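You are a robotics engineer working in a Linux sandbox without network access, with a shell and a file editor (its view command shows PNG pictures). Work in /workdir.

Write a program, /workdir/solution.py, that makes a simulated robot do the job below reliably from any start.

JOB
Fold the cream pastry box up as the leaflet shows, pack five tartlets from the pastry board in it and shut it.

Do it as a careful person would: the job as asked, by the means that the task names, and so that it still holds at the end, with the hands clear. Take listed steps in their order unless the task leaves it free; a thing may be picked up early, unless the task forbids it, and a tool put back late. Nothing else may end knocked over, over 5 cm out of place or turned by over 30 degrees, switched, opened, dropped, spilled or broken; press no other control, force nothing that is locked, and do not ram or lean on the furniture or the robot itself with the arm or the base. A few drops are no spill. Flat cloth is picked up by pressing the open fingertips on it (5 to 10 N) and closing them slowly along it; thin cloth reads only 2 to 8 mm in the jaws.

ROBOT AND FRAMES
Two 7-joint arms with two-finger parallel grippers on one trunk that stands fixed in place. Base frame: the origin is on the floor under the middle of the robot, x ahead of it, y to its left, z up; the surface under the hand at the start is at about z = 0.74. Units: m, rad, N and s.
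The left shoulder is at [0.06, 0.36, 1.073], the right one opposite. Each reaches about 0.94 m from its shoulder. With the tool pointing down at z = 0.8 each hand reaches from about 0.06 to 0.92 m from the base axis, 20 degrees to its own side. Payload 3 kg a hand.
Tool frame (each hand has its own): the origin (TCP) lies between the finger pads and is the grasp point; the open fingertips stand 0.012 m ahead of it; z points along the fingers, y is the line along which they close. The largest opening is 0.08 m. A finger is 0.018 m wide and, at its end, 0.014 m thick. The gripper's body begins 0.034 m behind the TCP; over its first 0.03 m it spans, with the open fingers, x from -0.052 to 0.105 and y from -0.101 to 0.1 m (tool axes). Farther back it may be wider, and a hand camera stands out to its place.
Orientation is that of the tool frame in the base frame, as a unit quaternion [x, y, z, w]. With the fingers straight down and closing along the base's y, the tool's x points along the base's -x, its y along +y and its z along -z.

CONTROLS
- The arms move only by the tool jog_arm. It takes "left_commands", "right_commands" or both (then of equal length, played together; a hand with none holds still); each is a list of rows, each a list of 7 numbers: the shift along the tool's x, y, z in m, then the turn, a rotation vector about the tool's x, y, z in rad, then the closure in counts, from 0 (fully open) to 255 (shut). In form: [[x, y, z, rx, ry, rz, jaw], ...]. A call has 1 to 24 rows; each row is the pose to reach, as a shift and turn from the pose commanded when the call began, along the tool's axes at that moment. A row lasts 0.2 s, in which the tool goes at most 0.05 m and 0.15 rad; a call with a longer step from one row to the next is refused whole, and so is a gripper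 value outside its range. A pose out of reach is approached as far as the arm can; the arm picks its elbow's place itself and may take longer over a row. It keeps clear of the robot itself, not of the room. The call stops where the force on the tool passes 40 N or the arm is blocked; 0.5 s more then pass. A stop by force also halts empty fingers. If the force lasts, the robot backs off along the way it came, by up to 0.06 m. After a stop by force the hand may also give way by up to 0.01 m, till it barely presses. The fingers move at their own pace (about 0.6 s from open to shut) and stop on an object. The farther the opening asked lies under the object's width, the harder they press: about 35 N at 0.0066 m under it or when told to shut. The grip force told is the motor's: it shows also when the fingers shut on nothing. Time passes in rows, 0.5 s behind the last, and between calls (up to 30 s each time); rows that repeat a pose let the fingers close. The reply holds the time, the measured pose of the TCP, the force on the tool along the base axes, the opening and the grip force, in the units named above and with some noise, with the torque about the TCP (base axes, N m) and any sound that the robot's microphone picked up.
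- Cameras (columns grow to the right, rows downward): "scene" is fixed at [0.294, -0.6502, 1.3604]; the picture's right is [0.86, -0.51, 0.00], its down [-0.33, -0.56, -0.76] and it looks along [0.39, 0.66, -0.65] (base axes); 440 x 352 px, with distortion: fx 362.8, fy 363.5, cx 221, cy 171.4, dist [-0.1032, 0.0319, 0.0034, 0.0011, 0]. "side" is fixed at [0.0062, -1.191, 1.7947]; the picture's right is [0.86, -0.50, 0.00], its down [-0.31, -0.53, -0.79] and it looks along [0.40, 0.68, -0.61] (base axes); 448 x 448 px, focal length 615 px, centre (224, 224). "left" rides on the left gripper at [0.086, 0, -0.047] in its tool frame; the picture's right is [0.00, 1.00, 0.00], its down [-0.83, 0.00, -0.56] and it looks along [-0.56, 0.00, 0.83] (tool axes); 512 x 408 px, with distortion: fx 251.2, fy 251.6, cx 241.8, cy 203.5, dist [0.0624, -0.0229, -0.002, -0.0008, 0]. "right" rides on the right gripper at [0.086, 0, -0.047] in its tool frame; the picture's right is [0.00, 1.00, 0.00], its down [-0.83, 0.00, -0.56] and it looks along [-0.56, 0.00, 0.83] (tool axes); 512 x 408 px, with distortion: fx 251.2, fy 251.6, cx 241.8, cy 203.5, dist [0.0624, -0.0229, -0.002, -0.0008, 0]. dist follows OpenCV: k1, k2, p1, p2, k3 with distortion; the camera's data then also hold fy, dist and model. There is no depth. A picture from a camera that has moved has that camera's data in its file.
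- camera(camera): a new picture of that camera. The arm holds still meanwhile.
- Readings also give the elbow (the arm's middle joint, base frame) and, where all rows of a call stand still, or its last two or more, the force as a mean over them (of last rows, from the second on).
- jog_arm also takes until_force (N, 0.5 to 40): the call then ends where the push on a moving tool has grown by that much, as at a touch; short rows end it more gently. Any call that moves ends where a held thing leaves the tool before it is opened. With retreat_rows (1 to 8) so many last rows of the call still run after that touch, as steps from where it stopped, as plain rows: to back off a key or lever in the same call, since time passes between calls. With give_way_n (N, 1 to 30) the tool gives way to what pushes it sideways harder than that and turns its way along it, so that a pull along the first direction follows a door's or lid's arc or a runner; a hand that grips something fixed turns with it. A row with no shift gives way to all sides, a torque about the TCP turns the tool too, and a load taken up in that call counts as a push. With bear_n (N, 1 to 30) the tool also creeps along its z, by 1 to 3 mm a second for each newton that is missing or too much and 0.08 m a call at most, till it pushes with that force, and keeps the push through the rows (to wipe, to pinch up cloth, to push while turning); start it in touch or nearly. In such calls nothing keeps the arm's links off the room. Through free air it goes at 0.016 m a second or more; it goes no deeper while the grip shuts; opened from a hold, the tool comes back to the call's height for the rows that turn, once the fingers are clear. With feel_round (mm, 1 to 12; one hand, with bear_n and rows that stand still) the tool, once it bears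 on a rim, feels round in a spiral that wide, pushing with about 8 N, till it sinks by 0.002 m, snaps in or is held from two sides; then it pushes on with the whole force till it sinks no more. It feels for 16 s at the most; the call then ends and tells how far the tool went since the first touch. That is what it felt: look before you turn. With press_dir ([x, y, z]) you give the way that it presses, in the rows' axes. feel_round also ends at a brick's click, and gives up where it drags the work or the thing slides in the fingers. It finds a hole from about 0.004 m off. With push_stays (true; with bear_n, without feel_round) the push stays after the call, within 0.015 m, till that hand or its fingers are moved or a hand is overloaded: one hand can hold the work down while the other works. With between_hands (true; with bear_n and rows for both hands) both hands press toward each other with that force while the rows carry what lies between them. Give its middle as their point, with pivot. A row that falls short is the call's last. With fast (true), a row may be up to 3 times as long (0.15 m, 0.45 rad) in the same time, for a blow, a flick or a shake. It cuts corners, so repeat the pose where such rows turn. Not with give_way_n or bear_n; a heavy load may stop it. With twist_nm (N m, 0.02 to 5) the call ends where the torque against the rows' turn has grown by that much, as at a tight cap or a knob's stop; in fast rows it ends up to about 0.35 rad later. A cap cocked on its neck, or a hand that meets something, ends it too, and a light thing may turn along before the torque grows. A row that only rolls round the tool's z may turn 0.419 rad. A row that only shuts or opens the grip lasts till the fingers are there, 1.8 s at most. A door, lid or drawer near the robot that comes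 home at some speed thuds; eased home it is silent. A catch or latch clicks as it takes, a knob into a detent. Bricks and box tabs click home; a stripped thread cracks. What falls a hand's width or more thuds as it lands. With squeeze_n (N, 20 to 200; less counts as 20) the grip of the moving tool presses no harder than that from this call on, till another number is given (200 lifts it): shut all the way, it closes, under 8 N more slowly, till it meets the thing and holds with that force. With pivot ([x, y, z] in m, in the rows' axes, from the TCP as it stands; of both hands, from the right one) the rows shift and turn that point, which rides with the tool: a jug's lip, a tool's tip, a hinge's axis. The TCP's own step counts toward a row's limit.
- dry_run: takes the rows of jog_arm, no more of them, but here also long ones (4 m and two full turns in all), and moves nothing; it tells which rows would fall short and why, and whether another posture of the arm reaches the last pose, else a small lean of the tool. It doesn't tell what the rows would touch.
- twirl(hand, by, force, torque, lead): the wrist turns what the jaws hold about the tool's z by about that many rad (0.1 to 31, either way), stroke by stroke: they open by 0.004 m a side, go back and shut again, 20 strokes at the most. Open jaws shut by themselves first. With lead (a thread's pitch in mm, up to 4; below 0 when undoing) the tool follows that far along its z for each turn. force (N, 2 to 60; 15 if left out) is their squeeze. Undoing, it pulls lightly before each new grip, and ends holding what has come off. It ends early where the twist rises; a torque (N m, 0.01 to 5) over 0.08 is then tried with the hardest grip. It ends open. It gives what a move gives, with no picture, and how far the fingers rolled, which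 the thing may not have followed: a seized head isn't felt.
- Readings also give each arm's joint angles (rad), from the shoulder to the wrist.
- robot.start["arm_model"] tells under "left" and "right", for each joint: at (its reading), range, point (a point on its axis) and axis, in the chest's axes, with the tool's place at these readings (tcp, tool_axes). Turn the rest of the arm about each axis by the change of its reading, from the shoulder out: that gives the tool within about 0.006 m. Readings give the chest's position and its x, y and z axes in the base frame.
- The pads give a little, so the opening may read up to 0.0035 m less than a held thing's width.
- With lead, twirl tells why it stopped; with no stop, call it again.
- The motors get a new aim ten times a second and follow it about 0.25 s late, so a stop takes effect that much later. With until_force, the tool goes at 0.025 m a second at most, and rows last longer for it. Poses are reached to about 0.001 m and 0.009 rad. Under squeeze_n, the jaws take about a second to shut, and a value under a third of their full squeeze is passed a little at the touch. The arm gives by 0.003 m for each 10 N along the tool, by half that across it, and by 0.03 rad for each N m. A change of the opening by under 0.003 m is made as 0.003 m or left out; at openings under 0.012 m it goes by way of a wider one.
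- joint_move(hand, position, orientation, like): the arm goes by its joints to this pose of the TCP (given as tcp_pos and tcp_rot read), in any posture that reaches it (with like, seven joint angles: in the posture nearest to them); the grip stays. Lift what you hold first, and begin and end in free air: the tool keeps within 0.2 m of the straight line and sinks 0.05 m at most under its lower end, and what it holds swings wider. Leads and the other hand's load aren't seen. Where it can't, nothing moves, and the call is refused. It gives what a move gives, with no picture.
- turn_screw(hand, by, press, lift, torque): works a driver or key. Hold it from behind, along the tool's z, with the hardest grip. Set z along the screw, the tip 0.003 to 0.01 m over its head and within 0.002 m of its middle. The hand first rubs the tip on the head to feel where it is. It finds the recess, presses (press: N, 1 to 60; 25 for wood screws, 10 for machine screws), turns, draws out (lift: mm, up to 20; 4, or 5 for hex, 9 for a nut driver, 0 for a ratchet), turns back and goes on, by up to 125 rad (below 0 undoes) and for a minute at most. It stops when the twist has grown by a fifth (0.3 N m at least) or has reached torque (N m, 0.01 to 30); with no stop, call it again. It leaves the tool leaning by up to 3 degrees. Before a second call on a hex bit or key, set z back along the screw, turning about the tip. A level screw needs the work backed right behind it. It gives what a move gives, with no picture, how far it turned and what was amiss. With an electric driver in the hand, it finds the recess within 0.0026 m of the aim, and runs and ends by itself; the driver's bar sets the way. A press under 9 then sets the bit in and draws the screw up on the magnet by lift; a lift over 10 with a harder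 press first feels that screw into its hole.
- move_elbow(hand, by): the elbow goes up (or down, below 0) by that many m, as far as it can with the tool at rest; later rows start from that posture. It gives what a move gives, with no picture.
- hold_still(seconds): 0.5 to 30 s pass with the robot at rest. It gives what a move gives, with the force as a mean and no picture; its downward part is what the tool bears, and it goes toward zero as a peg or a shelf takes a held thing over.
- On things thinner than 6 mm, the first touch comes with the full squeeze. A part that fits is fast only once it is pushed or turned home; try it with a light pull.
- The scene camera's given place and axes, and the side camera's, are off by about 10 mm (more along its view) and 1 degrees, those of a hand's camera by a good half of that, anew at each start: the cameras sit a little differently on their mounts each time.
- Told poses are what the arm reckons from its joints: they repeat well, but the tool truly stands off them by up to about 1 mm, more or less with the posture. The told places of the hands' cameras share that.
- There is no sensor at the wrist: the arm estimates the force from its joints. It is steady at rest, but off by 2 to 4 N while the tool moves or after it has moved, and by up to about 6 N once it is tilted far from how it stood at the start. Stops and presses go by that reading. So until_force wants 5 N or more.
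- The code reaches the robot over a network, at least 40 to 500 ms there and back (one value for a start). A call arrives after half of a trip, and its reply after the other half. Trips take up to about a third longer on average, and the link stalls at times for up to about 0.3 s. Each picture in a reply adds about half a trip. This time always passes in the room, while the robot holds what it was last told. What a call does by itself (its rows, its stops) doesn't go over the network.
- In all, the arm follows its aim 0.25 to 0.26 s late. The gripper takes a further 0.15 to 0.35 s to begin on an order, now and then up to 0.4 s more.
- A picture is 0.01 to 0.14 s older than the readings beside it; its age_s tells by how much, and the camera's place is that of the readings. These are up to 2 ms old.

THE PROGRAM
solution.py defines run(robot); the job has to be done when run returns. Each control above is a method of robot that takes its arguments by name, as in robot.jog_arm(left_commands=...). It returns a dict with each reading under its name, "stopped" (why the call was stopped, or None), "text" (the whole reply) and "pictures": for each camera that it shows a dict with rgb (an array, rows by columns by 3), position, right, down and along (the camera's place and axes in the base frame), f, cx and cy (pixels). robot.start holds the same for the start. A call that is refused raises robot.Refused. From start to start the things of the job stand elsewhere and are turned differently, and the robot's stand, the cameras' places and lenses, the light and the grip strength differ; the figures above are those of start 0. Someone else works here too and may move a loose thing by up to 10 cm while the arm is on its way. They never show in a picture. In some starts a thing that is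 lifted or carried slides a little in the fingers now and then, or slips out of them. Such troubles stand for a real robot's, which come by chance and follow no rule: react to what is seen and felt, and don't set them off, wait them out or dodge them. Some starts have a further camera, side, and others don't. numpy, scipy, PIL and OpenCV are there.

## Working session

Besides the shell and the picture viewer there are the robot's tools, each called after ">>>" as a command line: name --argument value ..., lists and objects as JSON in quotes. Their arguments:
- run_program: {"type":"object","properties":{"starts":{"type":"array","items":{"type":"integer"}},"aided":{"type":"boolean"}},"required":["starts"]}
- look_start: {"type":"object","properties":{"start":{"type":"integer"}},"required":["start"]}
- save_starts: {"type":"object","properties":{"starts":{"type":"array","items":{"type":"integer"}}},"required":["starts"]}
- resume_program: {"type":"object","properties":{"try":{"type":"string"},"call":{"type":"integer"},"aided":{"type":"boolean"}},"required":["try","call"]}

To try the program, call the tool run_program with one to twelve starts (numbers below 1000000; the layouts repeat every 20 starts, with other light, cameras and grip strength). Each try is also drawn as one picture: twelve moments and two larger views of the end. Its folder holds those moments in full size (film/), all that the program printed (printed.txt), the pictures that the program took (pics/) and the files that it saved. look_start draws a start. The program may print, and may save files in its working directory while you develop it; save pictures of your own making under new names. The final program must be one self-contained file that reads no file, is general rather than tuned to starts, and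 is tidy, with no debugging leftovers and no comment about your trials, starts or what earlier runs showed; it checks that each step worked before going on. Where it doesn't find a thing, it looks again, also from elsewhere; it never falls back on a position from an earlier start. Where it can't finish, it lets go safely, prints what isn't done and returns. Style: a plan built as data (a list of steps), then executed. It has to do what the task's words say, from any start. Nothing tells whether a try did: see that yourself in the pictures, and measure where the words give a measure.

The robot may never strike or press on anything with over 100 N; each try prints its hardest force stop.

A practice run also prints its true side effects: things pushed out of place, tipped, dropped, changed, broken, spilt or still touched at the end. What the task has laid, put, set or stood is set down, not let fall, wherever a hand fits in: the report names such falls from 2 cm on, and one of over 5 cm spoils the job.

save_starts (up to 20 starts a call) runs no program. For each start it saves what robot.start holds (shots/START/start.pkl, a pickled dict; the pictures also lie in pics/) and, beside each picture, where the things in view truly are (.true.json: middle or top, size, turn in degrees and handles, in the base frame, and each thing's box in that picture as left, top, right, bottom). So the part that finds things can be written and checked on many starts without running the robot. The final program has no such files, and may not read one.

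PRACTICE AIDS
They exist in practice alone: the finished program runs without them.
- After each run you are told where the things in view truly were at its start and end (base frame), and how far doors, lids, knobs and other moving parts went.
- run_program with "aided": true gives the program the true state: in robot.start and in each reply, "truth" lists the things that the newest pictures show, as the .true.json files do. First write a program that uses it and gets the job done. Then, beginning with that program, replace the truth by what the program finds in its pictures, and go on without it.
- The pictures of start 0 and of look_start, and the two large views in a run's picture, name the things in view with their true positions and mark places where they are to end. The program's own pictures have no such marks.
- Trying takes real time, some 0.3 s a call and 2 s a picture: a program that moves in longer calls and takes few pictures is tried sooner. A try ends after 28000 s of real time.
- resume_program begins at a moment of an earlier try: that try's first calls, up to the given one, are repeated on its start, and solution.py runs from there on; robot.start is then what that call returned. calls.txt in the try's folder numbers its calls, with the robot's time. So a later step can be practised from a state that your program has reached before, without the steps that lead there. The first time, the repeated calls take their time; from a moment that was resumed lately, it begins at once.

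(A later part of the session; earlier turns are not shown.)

```bash
cd /workdir && cat ops.py && cat e.py e2.py mk.py show.sh f.sh
```

```text
X=np.array([1.,0,0]); Y=np.array([0,1.,0])
cosd=lambda a:np.cos(np.radians(a)); sind=lambda a:np.sin(np.radians(a))
TIP,HALF=12.0,8.5
PARK={'right':((0.62,-0.42,0.92),[-1.25,0.65,1.22,2.11,-0.78,0.94,-1.16]),'left':((0.60,0.06,0.92),[-0.19,0.52,0.75,1.93,-0.46,0.87,-0.77])}
class Job:
    def __init__(s,robot):
        s.A=Arms(robot); s.look()
    def look(s):
        s.o,s.B=boxpose(s.A)
    def pose(s,pt,across,side,gap,lean=0,tilt=0,pad=0):
        """pt (box mm): the low point of the tips' middle, or of the pad on the +across (pad=1) / -across (pad=-1) side"""
        T=Rot.from_rotvec(np.cross(across,Z)*np.radians(tilt)).as_matrix()
        z=T@(-Z*cosd(lean)-side*sind(lean)); x=T@(side*cosd(lean)-Z*sind(lean))
        p=np.array(pt,float)-T@across*pad*gap/2-z*TIP+Z*HALF*abs(sind(lean))
        return s.o+s.B@p/1000,s.B@frame(z,x=x),jawof(gap/1000)
    def az(s,h,R):
        a=np.degrees(np.arctan2(R[1,0],R[0,0])); lo=70 if h=='right' else -70
        return (a-lo)%360+lo
    def route(s,h,goal,safe=0.86):
        A=s.A; p0,R0=A.p[h],A.R[h]; p,R,j=goal
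        a=np.array([*p0[:2],max(p0[2],safe)]); b=np.array([*p[:2],max(p[2],safe)])
        way=[(a,R0,A.jaw[h])] if a[2]>p0[2]+1e-4 else []
        a0,a1=s.az(h,R0),s.az(h,R)
        if abs(a1-a0)>120: m=(a0+a1)/2; way.append(((a+b)/2,frame(-Z,x=[cosd(m),sind(m),0]),j))
        return A.line(h,way+[(b,R,j),(p,R,j)],0.045)
    def move(s,tag='',**goals):
        return s.A.play({h:s.route(h,g) for h,g in goals.items()},tag)
    def park(s,h):
        return (np.array(PARK[h][0]),frame(-Z,x=[0,1 if h=='left' else -1,0]),0)
    def home(s,h):
        A=s.A; p,R,_=s.park(h)
        A.last=A.r.joint_move(hand=h,position=p.tolist(),orientation=Rot.from_matrix(R).as_quat().tolist(),like=PARK[h][1]); A.note(A.last); A.sync(h); A.keep()
        log('home',h,A.last[h+'_joint angles'],A.last[h+'_tcp_pos'])
    def hold(s,h,xy,across,side,gap,lean,press=10):
        A=s.A
        s.move('to hold',**{h:s.pose((*xy,9),across,side,gap,lean)})
        A.via(h,[s.pose((*xy,3-press),across,side,gap,lean)],step=0.003,tag='hold')
    def brace(s,h,u,d=7):
        s.A.go(h,s.A.p[h]+s.B@u*d/1000,step=0.004,tag='brace'); s.look()
    def lift(s,h,dz=0.012):
        s.A.go(h,s.A.p[h]+Z*(dz+0.01),step=0.008,tag='lift')
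    def angle(s,name,default=None):
        A=s.A
        if name in A.fresh: return A.parts[name]['now']
        log('no truth for',name); return default
    def err(s,h): return s.B.T@(np.array(s.A.last[h+'_tcp_pos'])-s.A.p[h])*1000
    def dwell(s,t): s.A.still(t)
    def seat(s,h,at,u,r,z,give):
        """pad against the edge at r until the arm gives by `give`; returns the depth"""
        A=s.A; e=s.err(h); z-=e[2]; d=give+1
        A.via(h,[at(r+5,max(z,0)+3),at(r+4,z),at(r-d,z-1)],step=0.003,tag='in')
        for k in range(3):
            miss=give-(s.err(h)-e)@u
            if abs(miss)<0.7: break
            d+=miss*1.4; A.via(h,[at(r-d,z-1)],step=0.003,tag='in+')
        return d,e
    def crack(s,h,name,hinge,u,side,L,give=4.3,top=25,lean=0):
        A=s.A; hinge=np.array([*hinge,0.])
        at=lambda r,z:s.pose(hinge+u*r+Z*z,u,side,80,lean,-2.5,pad=1)
        s.move('to edge',**{h:at(L+8,8)})
        for z in (-1.2,-2,0.8,-1.2,-2):
            s.look(); d,e=s.seat(h,at,u,L,z,give)
            cuts=np.linspace(0,top,1+round(L*top/900)+0)
            for a,b in zip(cuts,cuts[1:]):
                A.via(h,[at(L*cosd(t)-d-min(1,t/10),L*sind(t)-e[2]) for t in np.linspace(a,b,7)[1:]],tag=f'arc{b:.0f}')
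                held=(s.err(h)-e)@u
                if held<1.2: break
                d+=np.clip(give-held,-1.5,1.5)
            if held>1.2: s.dwell(2)
            A.via(h,[at(L+6,L*sind(top)-8),at(L+8,8)],step=0.01,tag='release')
            if held>1.2: return True
        raise SystemExit
    def raise_panel(s,h,name,hinge,u,side,L,lean=20,give=4,top=50,gap=80,over=False):
        A=s.A; hinge=np.array([*hinge,0.]); s.look(); rest=0 if over else s.angle(name,8)
        at=lambda r,z:s.pose(hinge+u*r+Z*z,u,side,gap,lean,-12 if over else -2.5,pad=1)
        (s.move('to edge',**{h:at(L+8,8)}) if over else A.via(h,[at(L+8,8)],tag='regrip')); z=-6 if over else max(2.5,L*sind(rest)-7)
        d,e=s.seat(h,at,u,L*cosd(rest),z,give)
        A.via(h,[at(L*cosd(t)-d*np.clip((60-t)/35,0.25,1),z+L*(sind(t)-sind(rest))-e[2]) for t in np.linspace(rest,top,int(L/8)+3)[1:]],tag=f'arc{top}')
        s.look()
    def push_panel(s,h,hinge,u,side,L,start,end,lean=20):
        A=s.A; hinge=np.array([*hinge,0.]); r=L-9; s.look()
        at=lambda r,z:s.pose(hinge+u*r+Z*z,u,side,80,lean,-2.5,pad=1)
        s.move('to push',**{h:at(L+4,L*sind(start)+4)})
        A.via(h,[at(L+3,L*sind(start)-11)]+[at(L*cosd(t)+1.5-max(0,60-t)/10,L*sind(t)-9) if t<=90 else at(r*cosd(t)+1.5*sind(t),1.5+r*sind(t)-1.5*cosd(t)) for t in np.linspace(start,end,int((end-start)/6))],step=0.008,tag=f'push{end}')
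        s.dwell(6)
        A.via(h,[at(r*cosd(end)+8,r*sind(end)+10),at(4,L+2),at(22,L+14)],step=0.012,tag='off')
    def ramp(s,h,hinge,side,L,lean,top=72):
        A=s.A; hinge=np.array([*hinge,0.]); s.look()
        at=lambda r,z,t=-30:s.pose(hinge+X*r+Z*z,X,side,80,lean,t,pad=1)
        s.move('to ramp',**{h:at(L+10,8)})
        A.via(h,[at(L+10,-14),at(L-7,-14)]+[at((L-9)*cosd(t)+1.5*sind(t)+2*max(0,1-t/60),(L-9)*sind(t)-10*max(0,1-t/60),-30+t/4) for t in np.linspace(0,top,10)],step=0.008,tag='ramp'); s.dwell(3)
        A.via(h,[(A.p[h]+s.B@X*0.03,),(A.p[h]+s.B@X*0.03+Z*0.03,)],step=0.012,tag='release')
    def sides(s):
        A=s.A; s.look(); s.hold('left',(-8,-40),X,-Y,80,22,10)
        s.ramp('right',(96.5,22),Y,48,10)
        s.brace('left',-X,4)
        s.crack('right','left side',(-96.5,22),-X,Y,48,lean=3)
        s.raise_panel('right','left side',(-96.5,22),-X,Y,48,10,top=72); s.dwell(3)
        A.via(h:='right',[(A.p[h]-s.B@X*0.03,),(A.p[h]-s.B@X*0.03+Z*0.03,)],step=0.012,tag='release')
        s.move(right=s.pose((0,60,120),X,Y,80,20)); s.lift('left'); s.look(); s.hold('left',(0,-108),X,-Y,80,20,10)
        for sx in (-1,1): s.push_panel('right',(96.5*sx,-20),X*sx,Y,48,36,160,20)
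    def ear(s,h,sx,sy,end=138,lean=0,z=20):
        A=s.A; u=X*sx; side=Y*sy
        at=lambda x,y,z=z:s.pose((sx*x,sy*y,z),u,side,50,lean,0,pad=1)
        def on(f):
            if f<=90: r=42+6*f/90; hx=98+2*f/90; return at(hx-r*sind(f)+1.5*cosd(f),71+r*cosd(f)+1.5*sind(f)+8.7)
            r=34+4*(f-90)/60; return at(100.5-r*sind(f)/0.98+1.5*cosd(f)-14,71+r*cosd(f)+1.5*sind(f)+8.7)
        s.look(); s.move('to ear',**{h:at(138,117,40)})
        A.via(h,[at(138,117)]+[on(f) for f in (*range(0,91,15),*np.linspace(105,end,5))],step=0.008,tag='ear sweep'); s.dwell(4)
        A.via(h,[on(f) for f in (130,110,90,70)]+[(on(70)[0]+Z*0.055,)],step=0.015,tag='ear off')
    def yaw(s): return np.degrees(np.arctan2(s.B[1,0],s.B[0,0]))%360
    def drag(s,d):
        A=s.A; h='right'; d=np.array([*d,0.]); b=s.B.T
        s.hold(h,(b@(-d*1000*0.12))[:2],b@X,b@-Y,80,20,press=4)
        A.play({h:A.line(h,[(A.p[h]+d/0.82,)],0.006)},'drag')
        s.lift(h); s.look()
    def swing(s,a):
        A=s.A; h='right'; sx=np.sign(a); u=X*sx
        at=lambda r,z:s.pose((sx*r,215,z),u,Y,80,10,-2.5,pad=1)
        s.move('to swing',**{h:at(141,10)})
        A.via(h,[at(140,4),at(139,1.3),at(132,1.3)],step=0.003,tag='in')
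        c=s.o+s.B@np.array([0,-0.04,0]); p,R=A.p[h],A.R[h]
        A.play({h:[(c+rz(t)@(p-c),rz(t)@R,0) for t in np.linspace(0,a,int(abs(a)/2)+2)[1:]]},'swing')
        A.via(h,[(A.p[h]+rz(a)@s.B@u*0.005,),(A.p[h]+rz(a)@s.B@u*0.005+Z*0.02,)],step=0.01,tag='off'); s.look()
    def place(s,goal=(0.60,-0.205)):
        for k in range(8):
            d=np.array(goal)-s.o[:2]; a=180-s.yaw(); n=np.linalg.norm(d); log('place',d,a)
            if n>(0.012 if abs(a)<3 else 0.03): s.drag(d*min(1,0.16/n))
            elif abs(a)>=3: s.swing(np.clip(a,-35,35))
            else: break
        s.move(right=s.park('right'))
    def front_up(s):
        A=s.A; h='left'; s.look()
        s.hold('right',(-8,44),X,Y,80,2,8)
        at=lambda x,t,dz=0:s.pose((x,-74-78*cosd(t)-8.7*min(1,t/10),78*sind(t)-8+dz),X,-Y,80,10,-35,pad=1)
        s.move('to hook',**{h:at(108,0,20)})
        A.via(h,[at(108,0,-6),at(86,0,-6)]+[at(86,t) for t in np.linspace(0,58,10)],step=0.008,tag='hook'); s.dwell(3)
        A.via(h,[at(86,40),at(112,35),at(112,35,40)],step=0.012,tag='release')
    def wall_up(s):
        A=s.A; h='left'; s.look()
        at=lambda y,z,l=22:s.pose((0,y-8.7*cosd(l),z-17*sind(l)),X,-Y,40,l)
        s.move('turn',**{h:at(-182,75)})
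        r=lambda t:80+10*max(0,t-60)/30
        way=[at(-182,18),at(-160,18)]+[at(-74-(r(t)*cosd(t)+1.5*sind(t)),1.5+r(t)*sind(t),22+max(0,t-50)/4) for t in np.linspace(18,90,9)]
        A.via(h,way,step=0.012,tag='wall up')
        A.via(h,[at(-72+38*sind(t)-1.5*cosd(t)+t/10,52+41*cosd(t)+t/6,32) for t in np.linspace(10,90,9)],step=0.008,tag='roll'); s.dwell(4)
        A.via(h,[at(-40,100,32),at(-80,115,32),at(-120,115)],step=0.012,tag='off')
    def tuck(s):
        A=s.A; h='left'; s.lift('right'); s.move(right=s.pose((0,125,100),X,Y,80,15)); s.look(); s.hold('right',(0,125),X,Y,80,15,7); s.look()
        at=lambda y,z,yo:s.pose((0,y,z),Y,X,y-yo,0,0,pad=1)
        s.move('to tuck',**{h:at(-135,100,-145)})
        A.via(h,[at(-130,80,-140),at(-95,82,-115),at(-70,78,-100),at(-52,66,-96),at(-42,54,-92)],step=0.008,tag='over')
        for w in((-40,42,-86),(-42,32,-80),(-47,22,-77),(-54,14,-76),(-60,12,-76),(-64,12,-75.5),(-66,12,-75)):
            A.via(h,[at(*w)]*2,step=0.004,tag=f'tuck{w}')
exec(open('ops.py').read())
def run(robot):
    J=Job(robot); A=J.A
    J.place((0.485,-0.205)); J.sides()
    J.ear('right',1,1); J.ear('right',-1,1)
    J.move(left=J.pose((0,-150,120),X,-Y,80,0),right=J.pose((0,135,120),X,Y,80,10)); J.look()
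    J.hold('right',(0,110),X,Y,80,15,press=7)
    J.ear('left',1,-1,132); J.ear('left',-1,-1,132,lean=8)
    J.lift('right'); J.move(right=J.pose((0,36,100),X,Y,80,2),left=J.pose((0,-160,120),X,-Y,80,0))
    snap(robot,'ears')
exec(open('ops.py').read())
VIEW=dict(eye=(0.45,-0.05,0.12),at=(0,-0.07,0.05))
def run(robot):
    J=Job(robot); A=J.A
    J.front_up(); J.wall_up()
    snap(robot,'frontup')
    J.tuck()
"""mk.py script [try call]: assemble solution.py from lib0 + script (+ the commanded pose at a resumed call)"""
import sys,json,glob
st=None
if len(sys.argv)>2:
    d='runs/'+sys.argv[2]; t=[float(l.split()[1]) for l in open(d+'/calls.txt') if l.split()[0]==sys.argv[3]][0]
    for f in glob.glob(d+'/**/state.txt',recursive=True):
        for l in open(f):
            j=json.loads(l)
            if j['t']<=t+0.11: st=j
    if st: print('state at',st['t'],'for',t); st['t']=t
open('solution.py','w').write(f'STATE={st!r}\n'+open('lib0.py').read()+open(sys.argv[1]).read().replace("exec(open('ops.py').read())",open('ops.py').read()))
#!/bin/bash
d=${D:-$(ls -dt runs/*/ | head -1)}; echo $d; cat $(find $d -name log.txt) | sed 's/, 0.74[0-2]\]/]/; s/  */ /g; s/ g80.0//; s/ t0//; s/box //' | grep -vE "${V:-XXX}" | cut -c1-${W:-260}
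#!/bin/bash
python3 t1.py "$@" | sed 's/| box [^t]*t/t/; s/[LR].\(pad\|finger\).|\(box\|lid\|back wall\) [0-9]*,* *//g' | grep -E "CLEAR|REACH|FORCE|body|cam|block|${G:-XXX}" | cut -c1-250
```

View /workdir/start0/pics/000_side.png

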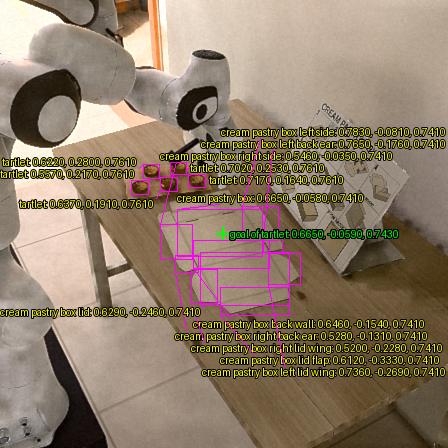

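```bash
cd /workdir && cat sim.py kin.py t1.py cfg.py tools.py; ls runs/002_start0/pics; ls runs | tail -5
```

```text
"""My own rough model of the card blank and two floating hands, with the robot's API."""
import numpy as np, mujoco, pickle, cv2
from scipy.spatial.transform import Rotation as Rot
import kin
T=1.5
def sx(poly,s): return [(s*x,y) for x,y in poly]
PAN={}  # name: parent, pivot, axis, polygons, crease length
def R_(x0,x1,y0,y1): return [(x0,y0),(x1,y0),(x1,y1),(x0,y1)]
PAN['box']=(None,(0,0),None,[R_(-96.5,96.5,-65.3,74),R_(-96.5,96.5,-74,-69.7),R_(-96.5,-72,-69.7,-65.3),R_(72,96.5,-69.7,-65.3),R_(-35,35,-69.7,-65.3)],0)
for s,n in((1,'right'),(-1,'left')):
    PAN[n+' side']=('box',(s*96.5,0),(0,-s,0),[sx(R_(96.5,144.5,-71,71),s)],142)
    PAN[n+' front ear']=(n+' side',(s*121,-71),(-1,0,0),[sx([(99.5,-71),(99.5,-130),(133,-130),(143,-112),(143,-71)],s)],44)
    PAN[n+' back ear']=(n+' side',(s*121,71),(1,0,0),[sx([(99.5,71),(99.5,125.5),(133,125.5),(143,107),(143,71)],s)],44)
PAN['front wall']=('box',(0,-74),(-1,0,0),[R_(-98,98,-122,-74)],193)
PAN['wall top']=('front wall',(0,-122),(-1,0,0),[R_(-94,94,-129,-122)],188)
PAN['inner wall']=('wall top',(0,-129),(-1,0,0),[[(-94,-129),(94,-129),(89,-175),(-89,-175)],R_(37,70,-177.3,-175),R_(-70,-37,-177.3,-175)],188)
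PAN['back wall']=('box',(0,74),(1,0,0),[R_(-96.5,96.5,74,122)],193)
PAN['lid']=('back wall',(0,122),(1,0,0),[R_(-92,92,122,260)],184)
PAN['lid flap']=('lid',(0,260),(1,0,0),[[(-86,260),(86,260),(75,300),(-75,300)]],172)
for s,n in((1,'right'),(-1,'left')):
    PAN[n+' lid wing']=('lid',(s*92,191),(0,-s,0),[sx([(92,128),(105,134),(117,146),(132,173),(132,238),(92,252)],s)],125)
def f(v): return ' '.join(f'{a:.6f}' for a in np.ravel(v))
def build(mu_pad=1.0,edge=0.40):
    assets=[]
    def body(n):
        par,piv,ax,polys,L=PAN[n]; piv=np.array(piv,float)
        pp=np.array(PAN[par][1]) if par else 0
        s=f'<body name="{n}" pos="{f([*((piv-pp)/1000),0])}">'+(f'<joint name="{n}" axis="{f(ax)}" damping="{L*4e-5}" armature="2e-5" frictionloss="{L*2.5e-5}"/>' if par else '<freejoint name="box"/>')
        for i,p in enumerate(polys):
            p=np.array(p,float)-piv; com='class="card"'
            if len(p)==4 and len(set(p[:,0]))==2 and len(set(p[:,1]))==2:
                s+=f'<geom name="{n}.{i}" {com} type="box" pos="{f([*p.mean(0)/1000,0])}" size="{f([*np.ptp(p,axis=0)/2000,T/1000])}"/>'
            else:
                assets.append(f'<mesh name="{n}{i}" vertex="{f([[x/1000,y/1000,z/1000] for x,y in p for z in(-T,T)])}"/>'); s+=f'<geom name="{n}.{i}" {com} type="mesh" mesh="{n}{i}"/>'
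        return s+''.join(body(c) for c in PAN if PAN[c][0]==n)+'</body>'
    blank=body('box')
    v=[]
    for s in(1,-1):
        for y in(1,14): v+=[(s*6.7,y,12.1),(s*8.1,y,11.7),(s*8.7,y,10.3)]
        v+=[(s*10.5,26,-25),(s*10.5,26,-36),(s*10.5,11,-25),(s*10.5,11,-36),(s*8.7,8,-7)]
    assets.append(f'<mesh name="fin" vertex="{f(np.array(v)/1000)}"/>')
    v=[(sx_*x,sy*y,z) for sx_ in(1,-1) for sy in(1,-1) for x,y,z in((17,93,-34),(24,101,-42),(28,101,-70),(28,96,-110),(20,88,-122))]
    assets.append(f'<mesh name="hand" vertex="{f(np.array(v)/1000)}"/>')
    hands='';act=''
    for h in('left','right'):
        fin=''
        for k,q in(('a','1 0 0 0'),('b','0 0 0 1')):
            fin+=f'''<body name="{h}_{k}" quat="{q}" gravcomp="1"><inertial pos="0 0 0" mass="0.05" diaginertia="1e-5 1e-5 1e-5"/><joint name="{h}_{k}" type="slide" axis="0 1 0" range="0 0.04" armature="0.2" damping="60"/>
            <geom name="{h} finger{k}" class="rob" type="mesh" mesh="fin" friction="0.05" rgba=".8 .8 .8 1"/><geom name="{h} pad{k}" class="pad" type="box" size=".0085 .004 .0085" pos="0 .0055 .0034"/>'''
            for i,(x,z,hz) in enumerate(((.0055,.009,.003),(-.0055,.009,.003),(.0055,-.0021,.0035),(-.0055,-.0021,.0035))):
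                fin+=f'<geom name="{h} pad{k}{i}" class="pad" type="box" size=".003 .002 {hz}" pos="{x} .002 {z}"/>'
            fin+='</body>'
        hands+=f'''<body name="{h}_ref" mocap="true"><site name="{h}_ref"/></body><body name="{h}" gravcomp="1"><joint name="{h}" type="free"/><inertial pos="0 0 0" mass="2" diaginertia=".02 .02 .02"/><site name="{h}"/>
        <geom name="{h} body" class="rob" type="mesh" mesh="hand"/><geom name="{h} block" class="rob" type="box" pos="-.039 0 -.058" size=".013 .017 .017" rgba=".15 .15 .15 1"/>
        <geom name="{h} cam" class="rob" type="box" pos=".089 0 -.064" size=".013 .014 .013" euler="0 -34 0" rgba=".15 .15 .15 1"/><geom name="{h} stalk" class="rob" type="capsule" fromto=".08 0 -.07 .028 0 -.09" size=".006" rgba=".15 .15 .15 1"/>
        <geom name="{h} wrist" class="rob" type="cylinder" pos="0 0 -.18" size=".045 .07"/>{fin}</body>'''
        for i in range(6):
            g=np.eye(6)[i]; act+=f'<position site="{h}" refsite="{h}_ref" gear="{f(g)}" kp="{2500 if i<3 else 33}" kv="{130 if i<3 else 1.5}"/>'
    for h in('left','right'): act+=f'<position name="{h}_j" joint="{h}_a" kp="10000" forcerange="-70 70"/>'
    eq=''.join(f'<joint joint1="{h}_a" joint2="{h}_b" solref="0.003 1" solimp="0.99 0.999 0.001"/>' for h in('left','right'))
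    ex=''.join(f'<exclude body1="{h}_a" body2="{h}_b"/>' for h in('left','right'))
    return f'''<mujoco><option timestep="0.001" integrator="implicitfast" cone="elliptic" impratio="10"/>
    <default><geom solref="0.005 1" solimp="0.97 0.999 0.0005"/><default class="card"><geom density="170" friction="0.5" rgba=".85 .75 .55 1"/></default><default class="rob"><geom friction="0.3" rgba=".9 .9 .95 1" mass="0"/></default><default class="pad"><geom friction="{mu_pad}" rgba=".2 .2 .2 1" mass="0"/></default></default>
    <asset>{''.join(assets)}</asset><worldbody><geom name="table" type="box" pos="{edge+.4} 0 .72" size=".4 .9 .02" friction="0.05" rgba=".45 .35 .25 1"/>{blank}{hands}</worldbody><equality>{eq}</equality><contact>{ex}</contact><actuator>{act}</actuator></mujoco>'''
class Refused(Exception): pass
class Sim:
    Refused=Refused
    def __init__(s,xy=(0.60,-0.17),yaw=180,mu=1.0,tau=1.3,keep=0.65,edge=0.4,snap=None):
        s.m=mujoco.MjModel.from_xml_string(build(mu,edge)); s.d=mujoco.MjData(s.m); m,d=s.m,s.d
        s.names=[n for n in PAN if n!='box']; s.jid=np.array([m.joint(n).id for n in s.names]); s.qa=m.jnt_qposadr[s.jid]
        s.ty=np.array([PAN[n][4]*tau/1000 for n in s.names]); s.keepf=keep; s.y0=np.radians(12)
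        s.hi=np.full(len(s.names),s.y0); s.lo=-s.hi; s.rest=s.hi*0
        d.joint('box').qpos[:]=[*xy,0.7415,*Rot.from_euler('z',yaw,degrees=True).as_quat(scalar_first=True)]
        s.cmd={};s.q={};s.jaw={};s.jawnow={}
        for h,y in(('left',0.3),('right',-0.25)):
            s.cmd[h]=(np.array([0.55,y,1.02]),np.diag([-1.,1,-1])); s.jaw[h]=s.jawnow[h]=0.04
            d.joint(h).qpos[:]=[*s.cmd[h][0],0,0,1,0]; d.joint(h+'_a').qpos=d.joint(h+'_b').qpos=0.04
            s.q[h]=kin.ik(h,*s.cmd[h])[0]
        s.film=[];s.touch={};s.warn=[]
        if snap:
            z=pickle.load(open(snap,'rb')); d.qpos[:]=z.pop('qpos'); d.time=z.pop('time'); s.__dict__.update(z)
        for h in s.cmd: s.aim(h,*s.cmd[h])
        s.steps(50); s.start=s.reply()
    def save(s,fn): pickle.dump(dict(qpos=s.d.qpos.copy(),time=s.d.time,hi=s.hi,lo=s.lo,rest=s.rest,cmd=s.cmd,q=s.q,jaw=s.jaw,jawnow=s.jawnow),open(fn,'wb'))
    def aim(s,h,p,R):
        i=s.m.body(h+'_ref').mocapid[0]; s.d.mocap_pos[i]=p; s.d.mocap_quat[i]=Rot.from_matrix(R).as_quat(scalar_first=True)
    def relax(s,dt):
        th=s.d.qpos[s.qa]; r=s.rest; y=s.y0
        goal=np.sign(th)*s.keepf*np.maximum(0,abs(th)-y); g=r.copy()
        up=th>r+y; dn=th<r-y
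        g=np.where(up,np.maximum(r,np.where(th>0,goal,th-y)),np.where(dn,np.minimum(r,np.where(th<0,goal,th+y)),r))
        s.rest=r+(g-r)*(1-np.exp(-dt/2.0)); s.m.jnt_stiffness[s.jid]=s.ty; s.m.qpos_spring[s.qa]=s.rest
    def steps(s,n,speed=1):
        m,d=s.m,s.d
        for _ in range(n//10):
            s.relax(0.01*speed)
            for k,h in enumerate(('left','right')):
                s.jawnow[h]+=np.clip(s.jaw[h]-s.jawnow[h],-0.00067,0.00067); d.ctrl[12+k]=s.jawnow[h]
            mujoco.mj_step(m,d,10)
    def contacts(s):
        m,d=s.m,s.d; F=np.zeros(6); acc={}
        for i in range(d.ncon):
            a,b=(m.geom(g).name.split('.')[0].rstrip('0123') for g in d.contact.geom[i])
            isr=lambda n:n.split()[-1] in('fingera','fingerb','pada','padb','body','block','cam','stalk','wrist')
            if isr(a) or isr(b):
                mujoco.mj_contactForce(m,d,i,F); k=f'{a}|{b}' if isr(a) else f'{b}|{a}'; acc[k]=acc.get(k,0)+F[0]
        for k,v in acc.items():
            if v>0.2: s.touch[k]=max(s.touch.get(k,0),v)
    def force(s,h):
        return (s.d.site(h).xpos-s.d.site(h+'_ref').xpos)*2500
    def jog_arm(s,left_commands=None,right_commands=None,**kw):
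        rows={h:r for h,r in(('left',left_commands),('right',right_commands)) if r}
        base=dict(s.cmd); n=len(next(iter(rows.values()))); stopped=None; assert n<=24
        for i in range(n):
            seg={}
            for h,r in rows.items():
                r=np.array(r[i]); p0,R0=s.cmd[h]; p=base[h][0]+base[h][1]@r[:3]; R=base[h][1]@Rot.from_rotvec(r[3:6]).as_matrix()
                rv=Rot.from_matrix(R0.T@R).as_rotvec()
                if np.linalg.norm(p-p0)>0.0501 or np.linalg.norm(rv)>0.1501: raise Refused(f'row {i}')
                seg[h]=(p0,p,R0,rv); s.cmd[h]=(p,R); s.jaw[h]=0.04*(1-r[6]/255)
                s.q[h],e=kin.ik(h,p,R,s.q[h],it=40)
                if e>0.002: s.warn.append(f'{h} REACH {e*1000:.0f} q={np.round(s.q[h],2)}')
                z,nm=kin.lowest(h,s.q[h])
                if z<0.76 and nm[:2] not in('ha','bl','ca'): s.warn.append(f'{h} LOW {nm} {z:.3f}')
            c=kin.clearance(s.q['left'],s.q['right'])
            if c[0]<0.008: s.warn.append(f'CLEAR {c[0]*1000:.0f} {c[1]} {c[2]}')
            for k in range(1,11):
                for h,(p0,p,R0,rv) in seg.items(): s.aim(h,p0+(p-p0)*k/10,R0@Rot.from_rotvec(rv*k/10).as_matrix())
                s.steps(20)
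                if k%5==0: s.contacts()
            s.film.append(s.d.qpos.copy())
            for h in s.cmd:
                if np.linalg.norm(s.force(h))>40: s.warn.append(f'{h} FORCE {np.linalg.norm(s.force(h)):.0f} row {i}')
        s.steps(500); s.contacts(); s.film.append(s.d.qpos.copy())
        return s.reply()
    def joint_move(s,hand,position,orientation,like):
        h=hand; s.cmd[h]=(np.array(position),Rot.from_quat(orientation).as_matrix()); s.q[h]=kin.ik(h,*s.cmd[h],like)[0]
        s.d.joint(h).qpos[:]=[*position,orientation[3],*orientation[:3]]; s.aim(h,*s.cmd[h]); s.steps(50); return s.reply()
    def hold_still(s,seconds): s.steps(600,seconds/0.6); return s.reply()
    def reply(s):
        d=s.d; r=dict(time_s=round(d.time,1),stopped=None,pictures={})
        for h in s.cmd:
            r[h+'_tcp_pos']=np.round(d.site(h).xpos,4).tolist(); r[h+'_tcp_rot']=Rot.from_matrix(d.site(h).xmat.reshape(3,3)).as_quat().tolist()
            r[h+'_ft_force']=r[h+'_mean force']=np.round(s.force(h),1).tolist(); r[h+'_finger_gap']=2*d.joint(h+'_a').qpos[0]; r[h+'_joint angles']=s.q[h].tolist(); r[h+'_gripper_force']=round(abs(d.actuator(h+'_j').force[0])/2,1)
        B=d.body('box').xmat.reshape(3,3)
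        r['truth']=[dict(name='cream pastry box',centre=np.round(d.body('box').xpos,3).tolist(),yaw=round(float(np.degrees(np.arctan2(B[1,0],B[0,0]))),1),tilt=round(float(np.degrees(np.arccos(min(1,B[2,2]))))))]
        r['truth']+=[dict(name='cream pastry box '+n,pivot=d.body(n).xpos.tolist(),centre=d.body(n).xipos.tolist(),now=float(np.degrees(d.qpos[a]))) for n,a in zip(s.names,s.qa)]
        w=s.warn; w=w if len(w)<3 else [w[0],f'..{len(w)}..',min(w,key=lambda t:int(t.split()[1]) if t.startswith('CLEAR') else 99),w[-1]]
        r['text']='\n'.join(w+['{'+', '.join(f"{k.replace('left ','L.',1) if k.startswith('left') else k.replace('right ','R.',1)} {v:.0f}" for k,v in s.touch.items())+'}']); s.warn=[]; s.touch={}
        return r
    def render(s,qpos=None,eye=(0.3,-0.25,0.3),at=None,W=320,H=240,fov=38):
        m=s.m; d=mujoco.MjData(m); d.qpos[:]=s.d.qpos if qpos is None else qpos; mujoco.mj_forward(m,d)
        b=d.body('box'); yaw=np.arctan2(b.xmat[3],b.xmat[0]); B=Rot.from_euler('z',yaw).as_matrix()
        at=b.xpos+B@np.array((0,0,0.04) if at is None else at); e=at+B@np.array(eye)
        z=(at-e)/np.linalg.norm(at-e); x=np.cross(z,[0,1e-3,1]); x/=np.linalg.norm(x); y=np.cross(z,x); fo=H/2/np.tan(np.radians(fov/2))
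        U,V=np.meshgrid(np.arange(W)-W/2,np.arange(H)-H/2); D=z+U[...,None]/fo*x+V[...,None]/fo*y; n=W*H
        gid=np.zeros(n,np.int32); dist=np.zeros(n); nor=np.zeros(3*n)
        mujoco.mj_multiRay(m,d,e,D.ravel(),None,1,-1,gid,dist,nor,n,5.0)
        N=nor.reshape(H,W,3); G=gid.reshape(H,W); sh=0.55+0.3*np.abs(N@z)+0.2*(N@np.array([0.3,0.5,0.8]))
        im=np.where(G[...,None]>=0,m.geom_rgba[G,:3]*sh[...,None],0.6)
        Bd=m.geom_bodyid[G]; im[1:][(Bd[1:]!=Bd[:-1])]*=0.5; im[:,1:][(Bd[:,1:]!=Bd[:,:-1])]*=0.5
        return (np.clip(im,0,1)*255).astype(np.uint8)
    def sheet(s,fn,n=12,cols=4,span=None,**kw):
        a,b=span or (0,len(s.film)); idx=np.linspace(a,b-1,n).astype(int)
        ims=[cv2.putText(s.render(s.film[i],**kw),str(i),(3,14),0,0.5,(255,255,255)) for i in idx]
        cv2.imwrite(fn,np.vstack([np.hstack(ims[i:i+cols]) for i in range(0,n,cols)])[...,::-1])
"""Offline arm model (panda DH, left arm mirrored) with capsule clearance."""
import numpy as np
from scipy.spatial.transform import Rotation as Rot
LO=np.array([-2.862,-1.728,-2.862,0.5,-2.862,-0.576,-3.648]);HI=np.array([2.862,1.728,2.862,3.037,2.862,3.124,2.077])
M=np.diag([1.,-1,1])
def _T(a,d,al,th):
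    ca,sa,c,s=np.cos(al),np.sin(al),np.cos(th),np.sin(th)
    return np.array([[c,-s,0,a],[s*ca,c*ca,-sa,-d*sa],[s*sa,c*sa,ca,d*ca],[0,0,0,1]])
h=np.pi/2
DH=[(0,0,0),(0,0,-h),(0,.316,h),(.0825,0,h),(-.0825,.384,-h),(0,0,h),(.088,0,h)]
SG=np.array([1,1,1,-1,1,-1,1.]);OF=np.array([0,0,0,0,0,np.pi,np.pi/4])
def chain(q):
    T=np.eye(4);T[:3,3]=[.06,-.36,1.073];out=[]
    for (a,d,al),t in zip(DH,q*SG+OF):
        T=T@_T(a,d,al,t);out.append(T)
    out.append(T@_T(0,.207,0,-np.pi/4+np.pi))
    return out
def mir(hand,p,R):
    return (p,R) if hand=='right' else (M@p,M@R@M)
def fk(hand,q):
    T=chain(np.array(q))[-1];return mir(hand,T[:3,3],T[:3,:3])
HOME=np.array([0.25,0.1,0.1,2.08,0,0.96,0.37])
def ik(hand,p,R,q0=None,it=200,pull=0.02):
    p,R=mir(hand,np.array(p,float),R)
    if q0 is None:
        q=HOME.copy(); az=np.arctan2(p[1]+.36,p[0]-.06); q[0]=az*0.75;q[2]=az*0.25
        cam=np.arctan2(R[1,0],R[0,0]); q[6]=(az-(cam-np.pi)+3.9)%(2*np.pi)-3.9
    else: q=np.array(q0,float)
    for i in range(it):
        C=chain(q);T=C[-1]
        e=np.r_[p-T[:3,3],0.3*Rot.from_matrix(R@T[:3,:3].T).as_rotvec()]
        if np.linalg.norm(e)<2e-5:break
        J=np.array([np.r_[np.cross(c[:3,2],T[:3,3]-c[:3,3]),0.3*c[:3,2]]*s for c,s in zip(C[:7],SG)]).T
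        n=np.linalg.norm(e);e=e*min(1,0.05/n)
        q=np.clip(q+J.T@np.linalg.solve(J@J.T+2e-4*np.eye(6),e),LO,HI)
    return q,np.linalg.norm(e)
CAPS=[(2,(0,0,-.22),(0,0,-.07),.06),(3,(0,0,-.06),(0,0,.06),.06),(4,(0,0,-.31),(0,0,-.21),.06),(4,(0,.08,-.2),(0,.08,-.06),.03),(4,(0,.075,0),(0,.08,0),.05),
 (5,(0,0,-.07),(0,0,.01),.05),(5,(.088,0,0),(0,0,0),.048),(6,(0,0,-.04),(0,0,.065),.046),(7,(0,.06,-.125),(0,-.06,-.125),.03),
 (7,(0,.08,-.06),(0,-.08,-.06),.028),(7,(0,.08,-.085),(0,-.08,-.085),.028),(7,(-.035,0,-.058),(-.035,0,-.06),.024),(7,(.09,0,-.064),(.03,0,-.09),.018),(7,(0,0,-.03),(0,0,0),.016)]
NAMES=['upper','elbow','fore','bar','barend','l6','l6b','l7','btn','hand','hand2','block','cam','fing']
def caps(hand,q):
    C=chain(np.array(q));A=[];B=[]
    for i,a,b,r in CAPS:
        T=C[i];A.append(T[:3,:3]@a+T[:3,3]);B.append(T[:3,:3]@b+T[:3,3])
    A,B=np.array(A),np.array(B)
    if hand=='left':A=A@M;B=B@M
    return A,B,np.array([c[3] for c in CAPS])
def clearance(ql,qr,skip_fing=True):
    t=np.linspace(0,1,9)[None,:,None]
    A,B,r=caps('left',ql);P=A[:,None]+(B-A)[:,None]*t
    A,B,r2=caps('right',qr);Q=A[:,None]+(B-A)[:,None]*t
    D=np.linalg.norm(P[:,None,:,None]-Q[None,:,None,:],axis=-1).min((2,3))-r[:,None]-r2[None]
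    if skip_fing:D[-1,-1]=1
    i,j=np.unravel_index(D.argmin(),D.shape);return D[i,j],NAMES[i],NAMES[j]
def lowest(hand,q):
    A,B,r=caps(hand,q);z=(np.minimum(A[:,2],B[:,2])-r)[:-1];return z.min(),NAMES[z.argmin()]
if __name__=='__main__':
    print(fk('right',[0.265,0.101,0.098,2.086,-0.012,0.956,0.37]));print(fk('left',[-0.021,-0.161,-0.003,2.239,-0.002,1.065,-0.024]))
    print(fk('right',[0.304,1.162,0.159,0.391,0.063,2.084,0.421]))
def swivel(q):
    C=chain(np.array(q));S=C[0][:3,3];W=C[5][:3,3];E=C[3][:3,3];n=(W-S)/np.linalg.norm(W-S)
    up=np.array([0,0,1.])-n*n[2];up/=np.linalg.norm(up);e=E-S
    return np.degrees(np.arctan2(e@np.cross(n,up),e@up))
def ik_sw(hand,p,R,sw,q=None):
    q=ik(hand,p,R,q)[0]
    for k in range(200):
        d=sw-swivel(q)
        if abs(d)<0.3: break
        C=chain(q);T=C[-1];J=np.array([np.r_[np.cross(c[:3,2],T[:3,3]-c[:3,3]),c[:3,2]]*s for c,s in zip(C[:7],SG)]).T
        n=np.linalg.svd(J)[2][-1];g=(swivel(q+1e-4*n)-swivel(q))/1e-4
        q=ik(hand,p,R,q+n*np.clip(d/g,-.05,.05))[0]
    return q
import time,sys,re
STATE=None
exec(open('lib0.py').read())
def log(*a):
    t=' '.join(str(x) for x in a); t=re.sub(r'e\[[^\]]*\] [\d.]+ ','',t); t=t.replace(', 0.741]',']').replace('  ',' ')
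    print(t[:300])
from sim import Sim
robot=Sim((0.485,-0.20),180,edge=0.415,snap=sys.argv[2] if len(sys.argv)>2 else None)
exec(open(sys.argv[1]).read())
if len(sys.argv)<3:
    for h in HANDS: robot.start=robot.joint_move(h,PARK[h][0],Rot.from_matrix(frame(-Z,x=[0,1 if h=='left' else -1,0])).as_quat(),PARK[h][1])
STATE=dict(t=robot.start['time_s'],p={h:robot.cmd[h][0] for h in HANDS},R={h:robot.cmd[h][1] for h in HANDS},jaw={h:jawof(2*robot.jaw[h]) for h in HANDS})
t=time.time(); run(robot); robot.sheet('tmp/a.png',**globals().get('VIEW',dict(eye=(0.35,-0.35,0.25))))
"""cfg.py 'FW=94 WT=55 ...' : set angles in my model, list near pairs, draw"""
import sys,numpy as np,mujoco,cv2,itertools
from sim import Sim,PAN
s=Sim((0.53,-0.2),180); m,d=s.m,s.d
sh=lambda n:''.join(w[0] for w in n.split()).upper() if ' ' in n else n
ims=[]
for arg in sys.argv[1:]:
    v=dict((k,float(x)) for k,x in (t.split('=') for t in arg.split()))
    for n,a in zip(s.names,s.qa): d.qpos[a]=np.radians(v.get(sh(n),v.get(sh(n)[1:],0)))
    mujoco.mj_forward(m,d); out=[]
    G=[g for g in range(m.ngeom) if m.geom(g).name.split('.')[0] in PAN]
    for a,b in itertools.combinations(G,2):
        na,nb=(m.geom(g).name.split('.')[0] for g in(a,b))
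        if na==nb or PAN[na][0]==nb or PAN[nb][0]==na or 'left' in na+nb: continue
        ft=np.zeros(6); di=mujoco.mj_geomDistance(m,d,a,b,0.01,ft)
        if di<0.0015:
            B=d.body('box').xmat.reshape(3,3); out.append(f"{sh(na)}|{sh(nb)} {di*1000:.1f} at {np.round(B.T@(ft[:3]-d.body('box').xpos)*1000+[0,0,1.5])}")
    print(arg,'\n  ','; '.join(out))
    ims.append(np.hstack([s.render(eye=e,at=(0.03,-0.05,0.04),W=400,H=300) for e in((0.3,0,0.02),(0.0,0.25,0.12),(0.12,0.05,0.25))]))
cv2.imwrite('tmp/a.png',np.vstack(ims)[...,::-1])
import json, numpy as np, cv2
from PIL import Image, ImageDraw
def load(path):
    c=json.load(open(path.replace('.png','.json'))); c['rgb']=np.array(Image.open(path).convert('RGB')); return c
def project(c,P):
    P=np.asarray(P,float)-np.array(c['position']); x=P@np.array(c['right']); y=P@np.array(c['down']); z=P@np.array(c['along'])
    x=x/z;y=y/z
    k1,k2,p1,p2,k3=c.get('dist',[0]*5); r=x*x+y*y; g=1+k1*r+k2*r*r+k3*r**3
    u=x*g+2*p1*x*y+p2*(r+2*x*x); v=y*g+p1*(r+2*y*y)+2*p2*x*y
    return np.stack([c['f']*u+c['cx'],c.get('fy',c['f'])*v+c['cy']],-1)
def rect(c,o,ex,ey,xr,yr,res):
    X,Y=np.meshgrid(np.arange(xr[0],xr[1],res),np.arange(yr[1],yr[0],-res))
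    P=np.array(o)+X[...,None]*np.array(ex)+Y[...,None]*np.array(ey)
    uv=project(c,P).astype(np.float32)
    return cv2.remap(c['rgb'],uv[...,0],uv[...,1],cv2.INTER_CUBIC)
def grid(a,xr,yr,res,step=20):
    im=Image.fromarray(a); d=ImageDraw.Draw(im); k=1/res/1000
    for x in range(int(np.ceil(xr[0]*1000/step))*step,int(xr[1]*1000),step):
        u=(x-xr[0]*1000)*k; d.line([(u,0),(u,im.height)],fill=(0,0,255) if x==0 else (120,160,255)); d.text((u+2,2),str(x),fill=(255,0,0))
    for y in range(int(np.ceil(yr[0]*1000/step))*step,int(yr[1]*1000),step):
        v=(yr[1]*1000-y)*k; d.line([(0,v),(im.width,v)],fill=(0,0,255) if y==0 else (120,160,255)); d.text((2,v+2),str(y),fill=(255,0,0))
    return np.array(im)
000_left.json
000_left.png
000_right.json
000_right.png
000_scene.json
000_scene.png
000_side.json
000_side.png
002_right.json
002_right.png
004_right.json
004_right.png
007_right.json
007_right.png
009_right.json
009_right.png
011_right.json
011_right.png
014_right.json
014_right.png
016_right.json
016_right.png
018_right.json
018_right.png
032_start0
033_start0
034_start0
035_start0
036_start0
```

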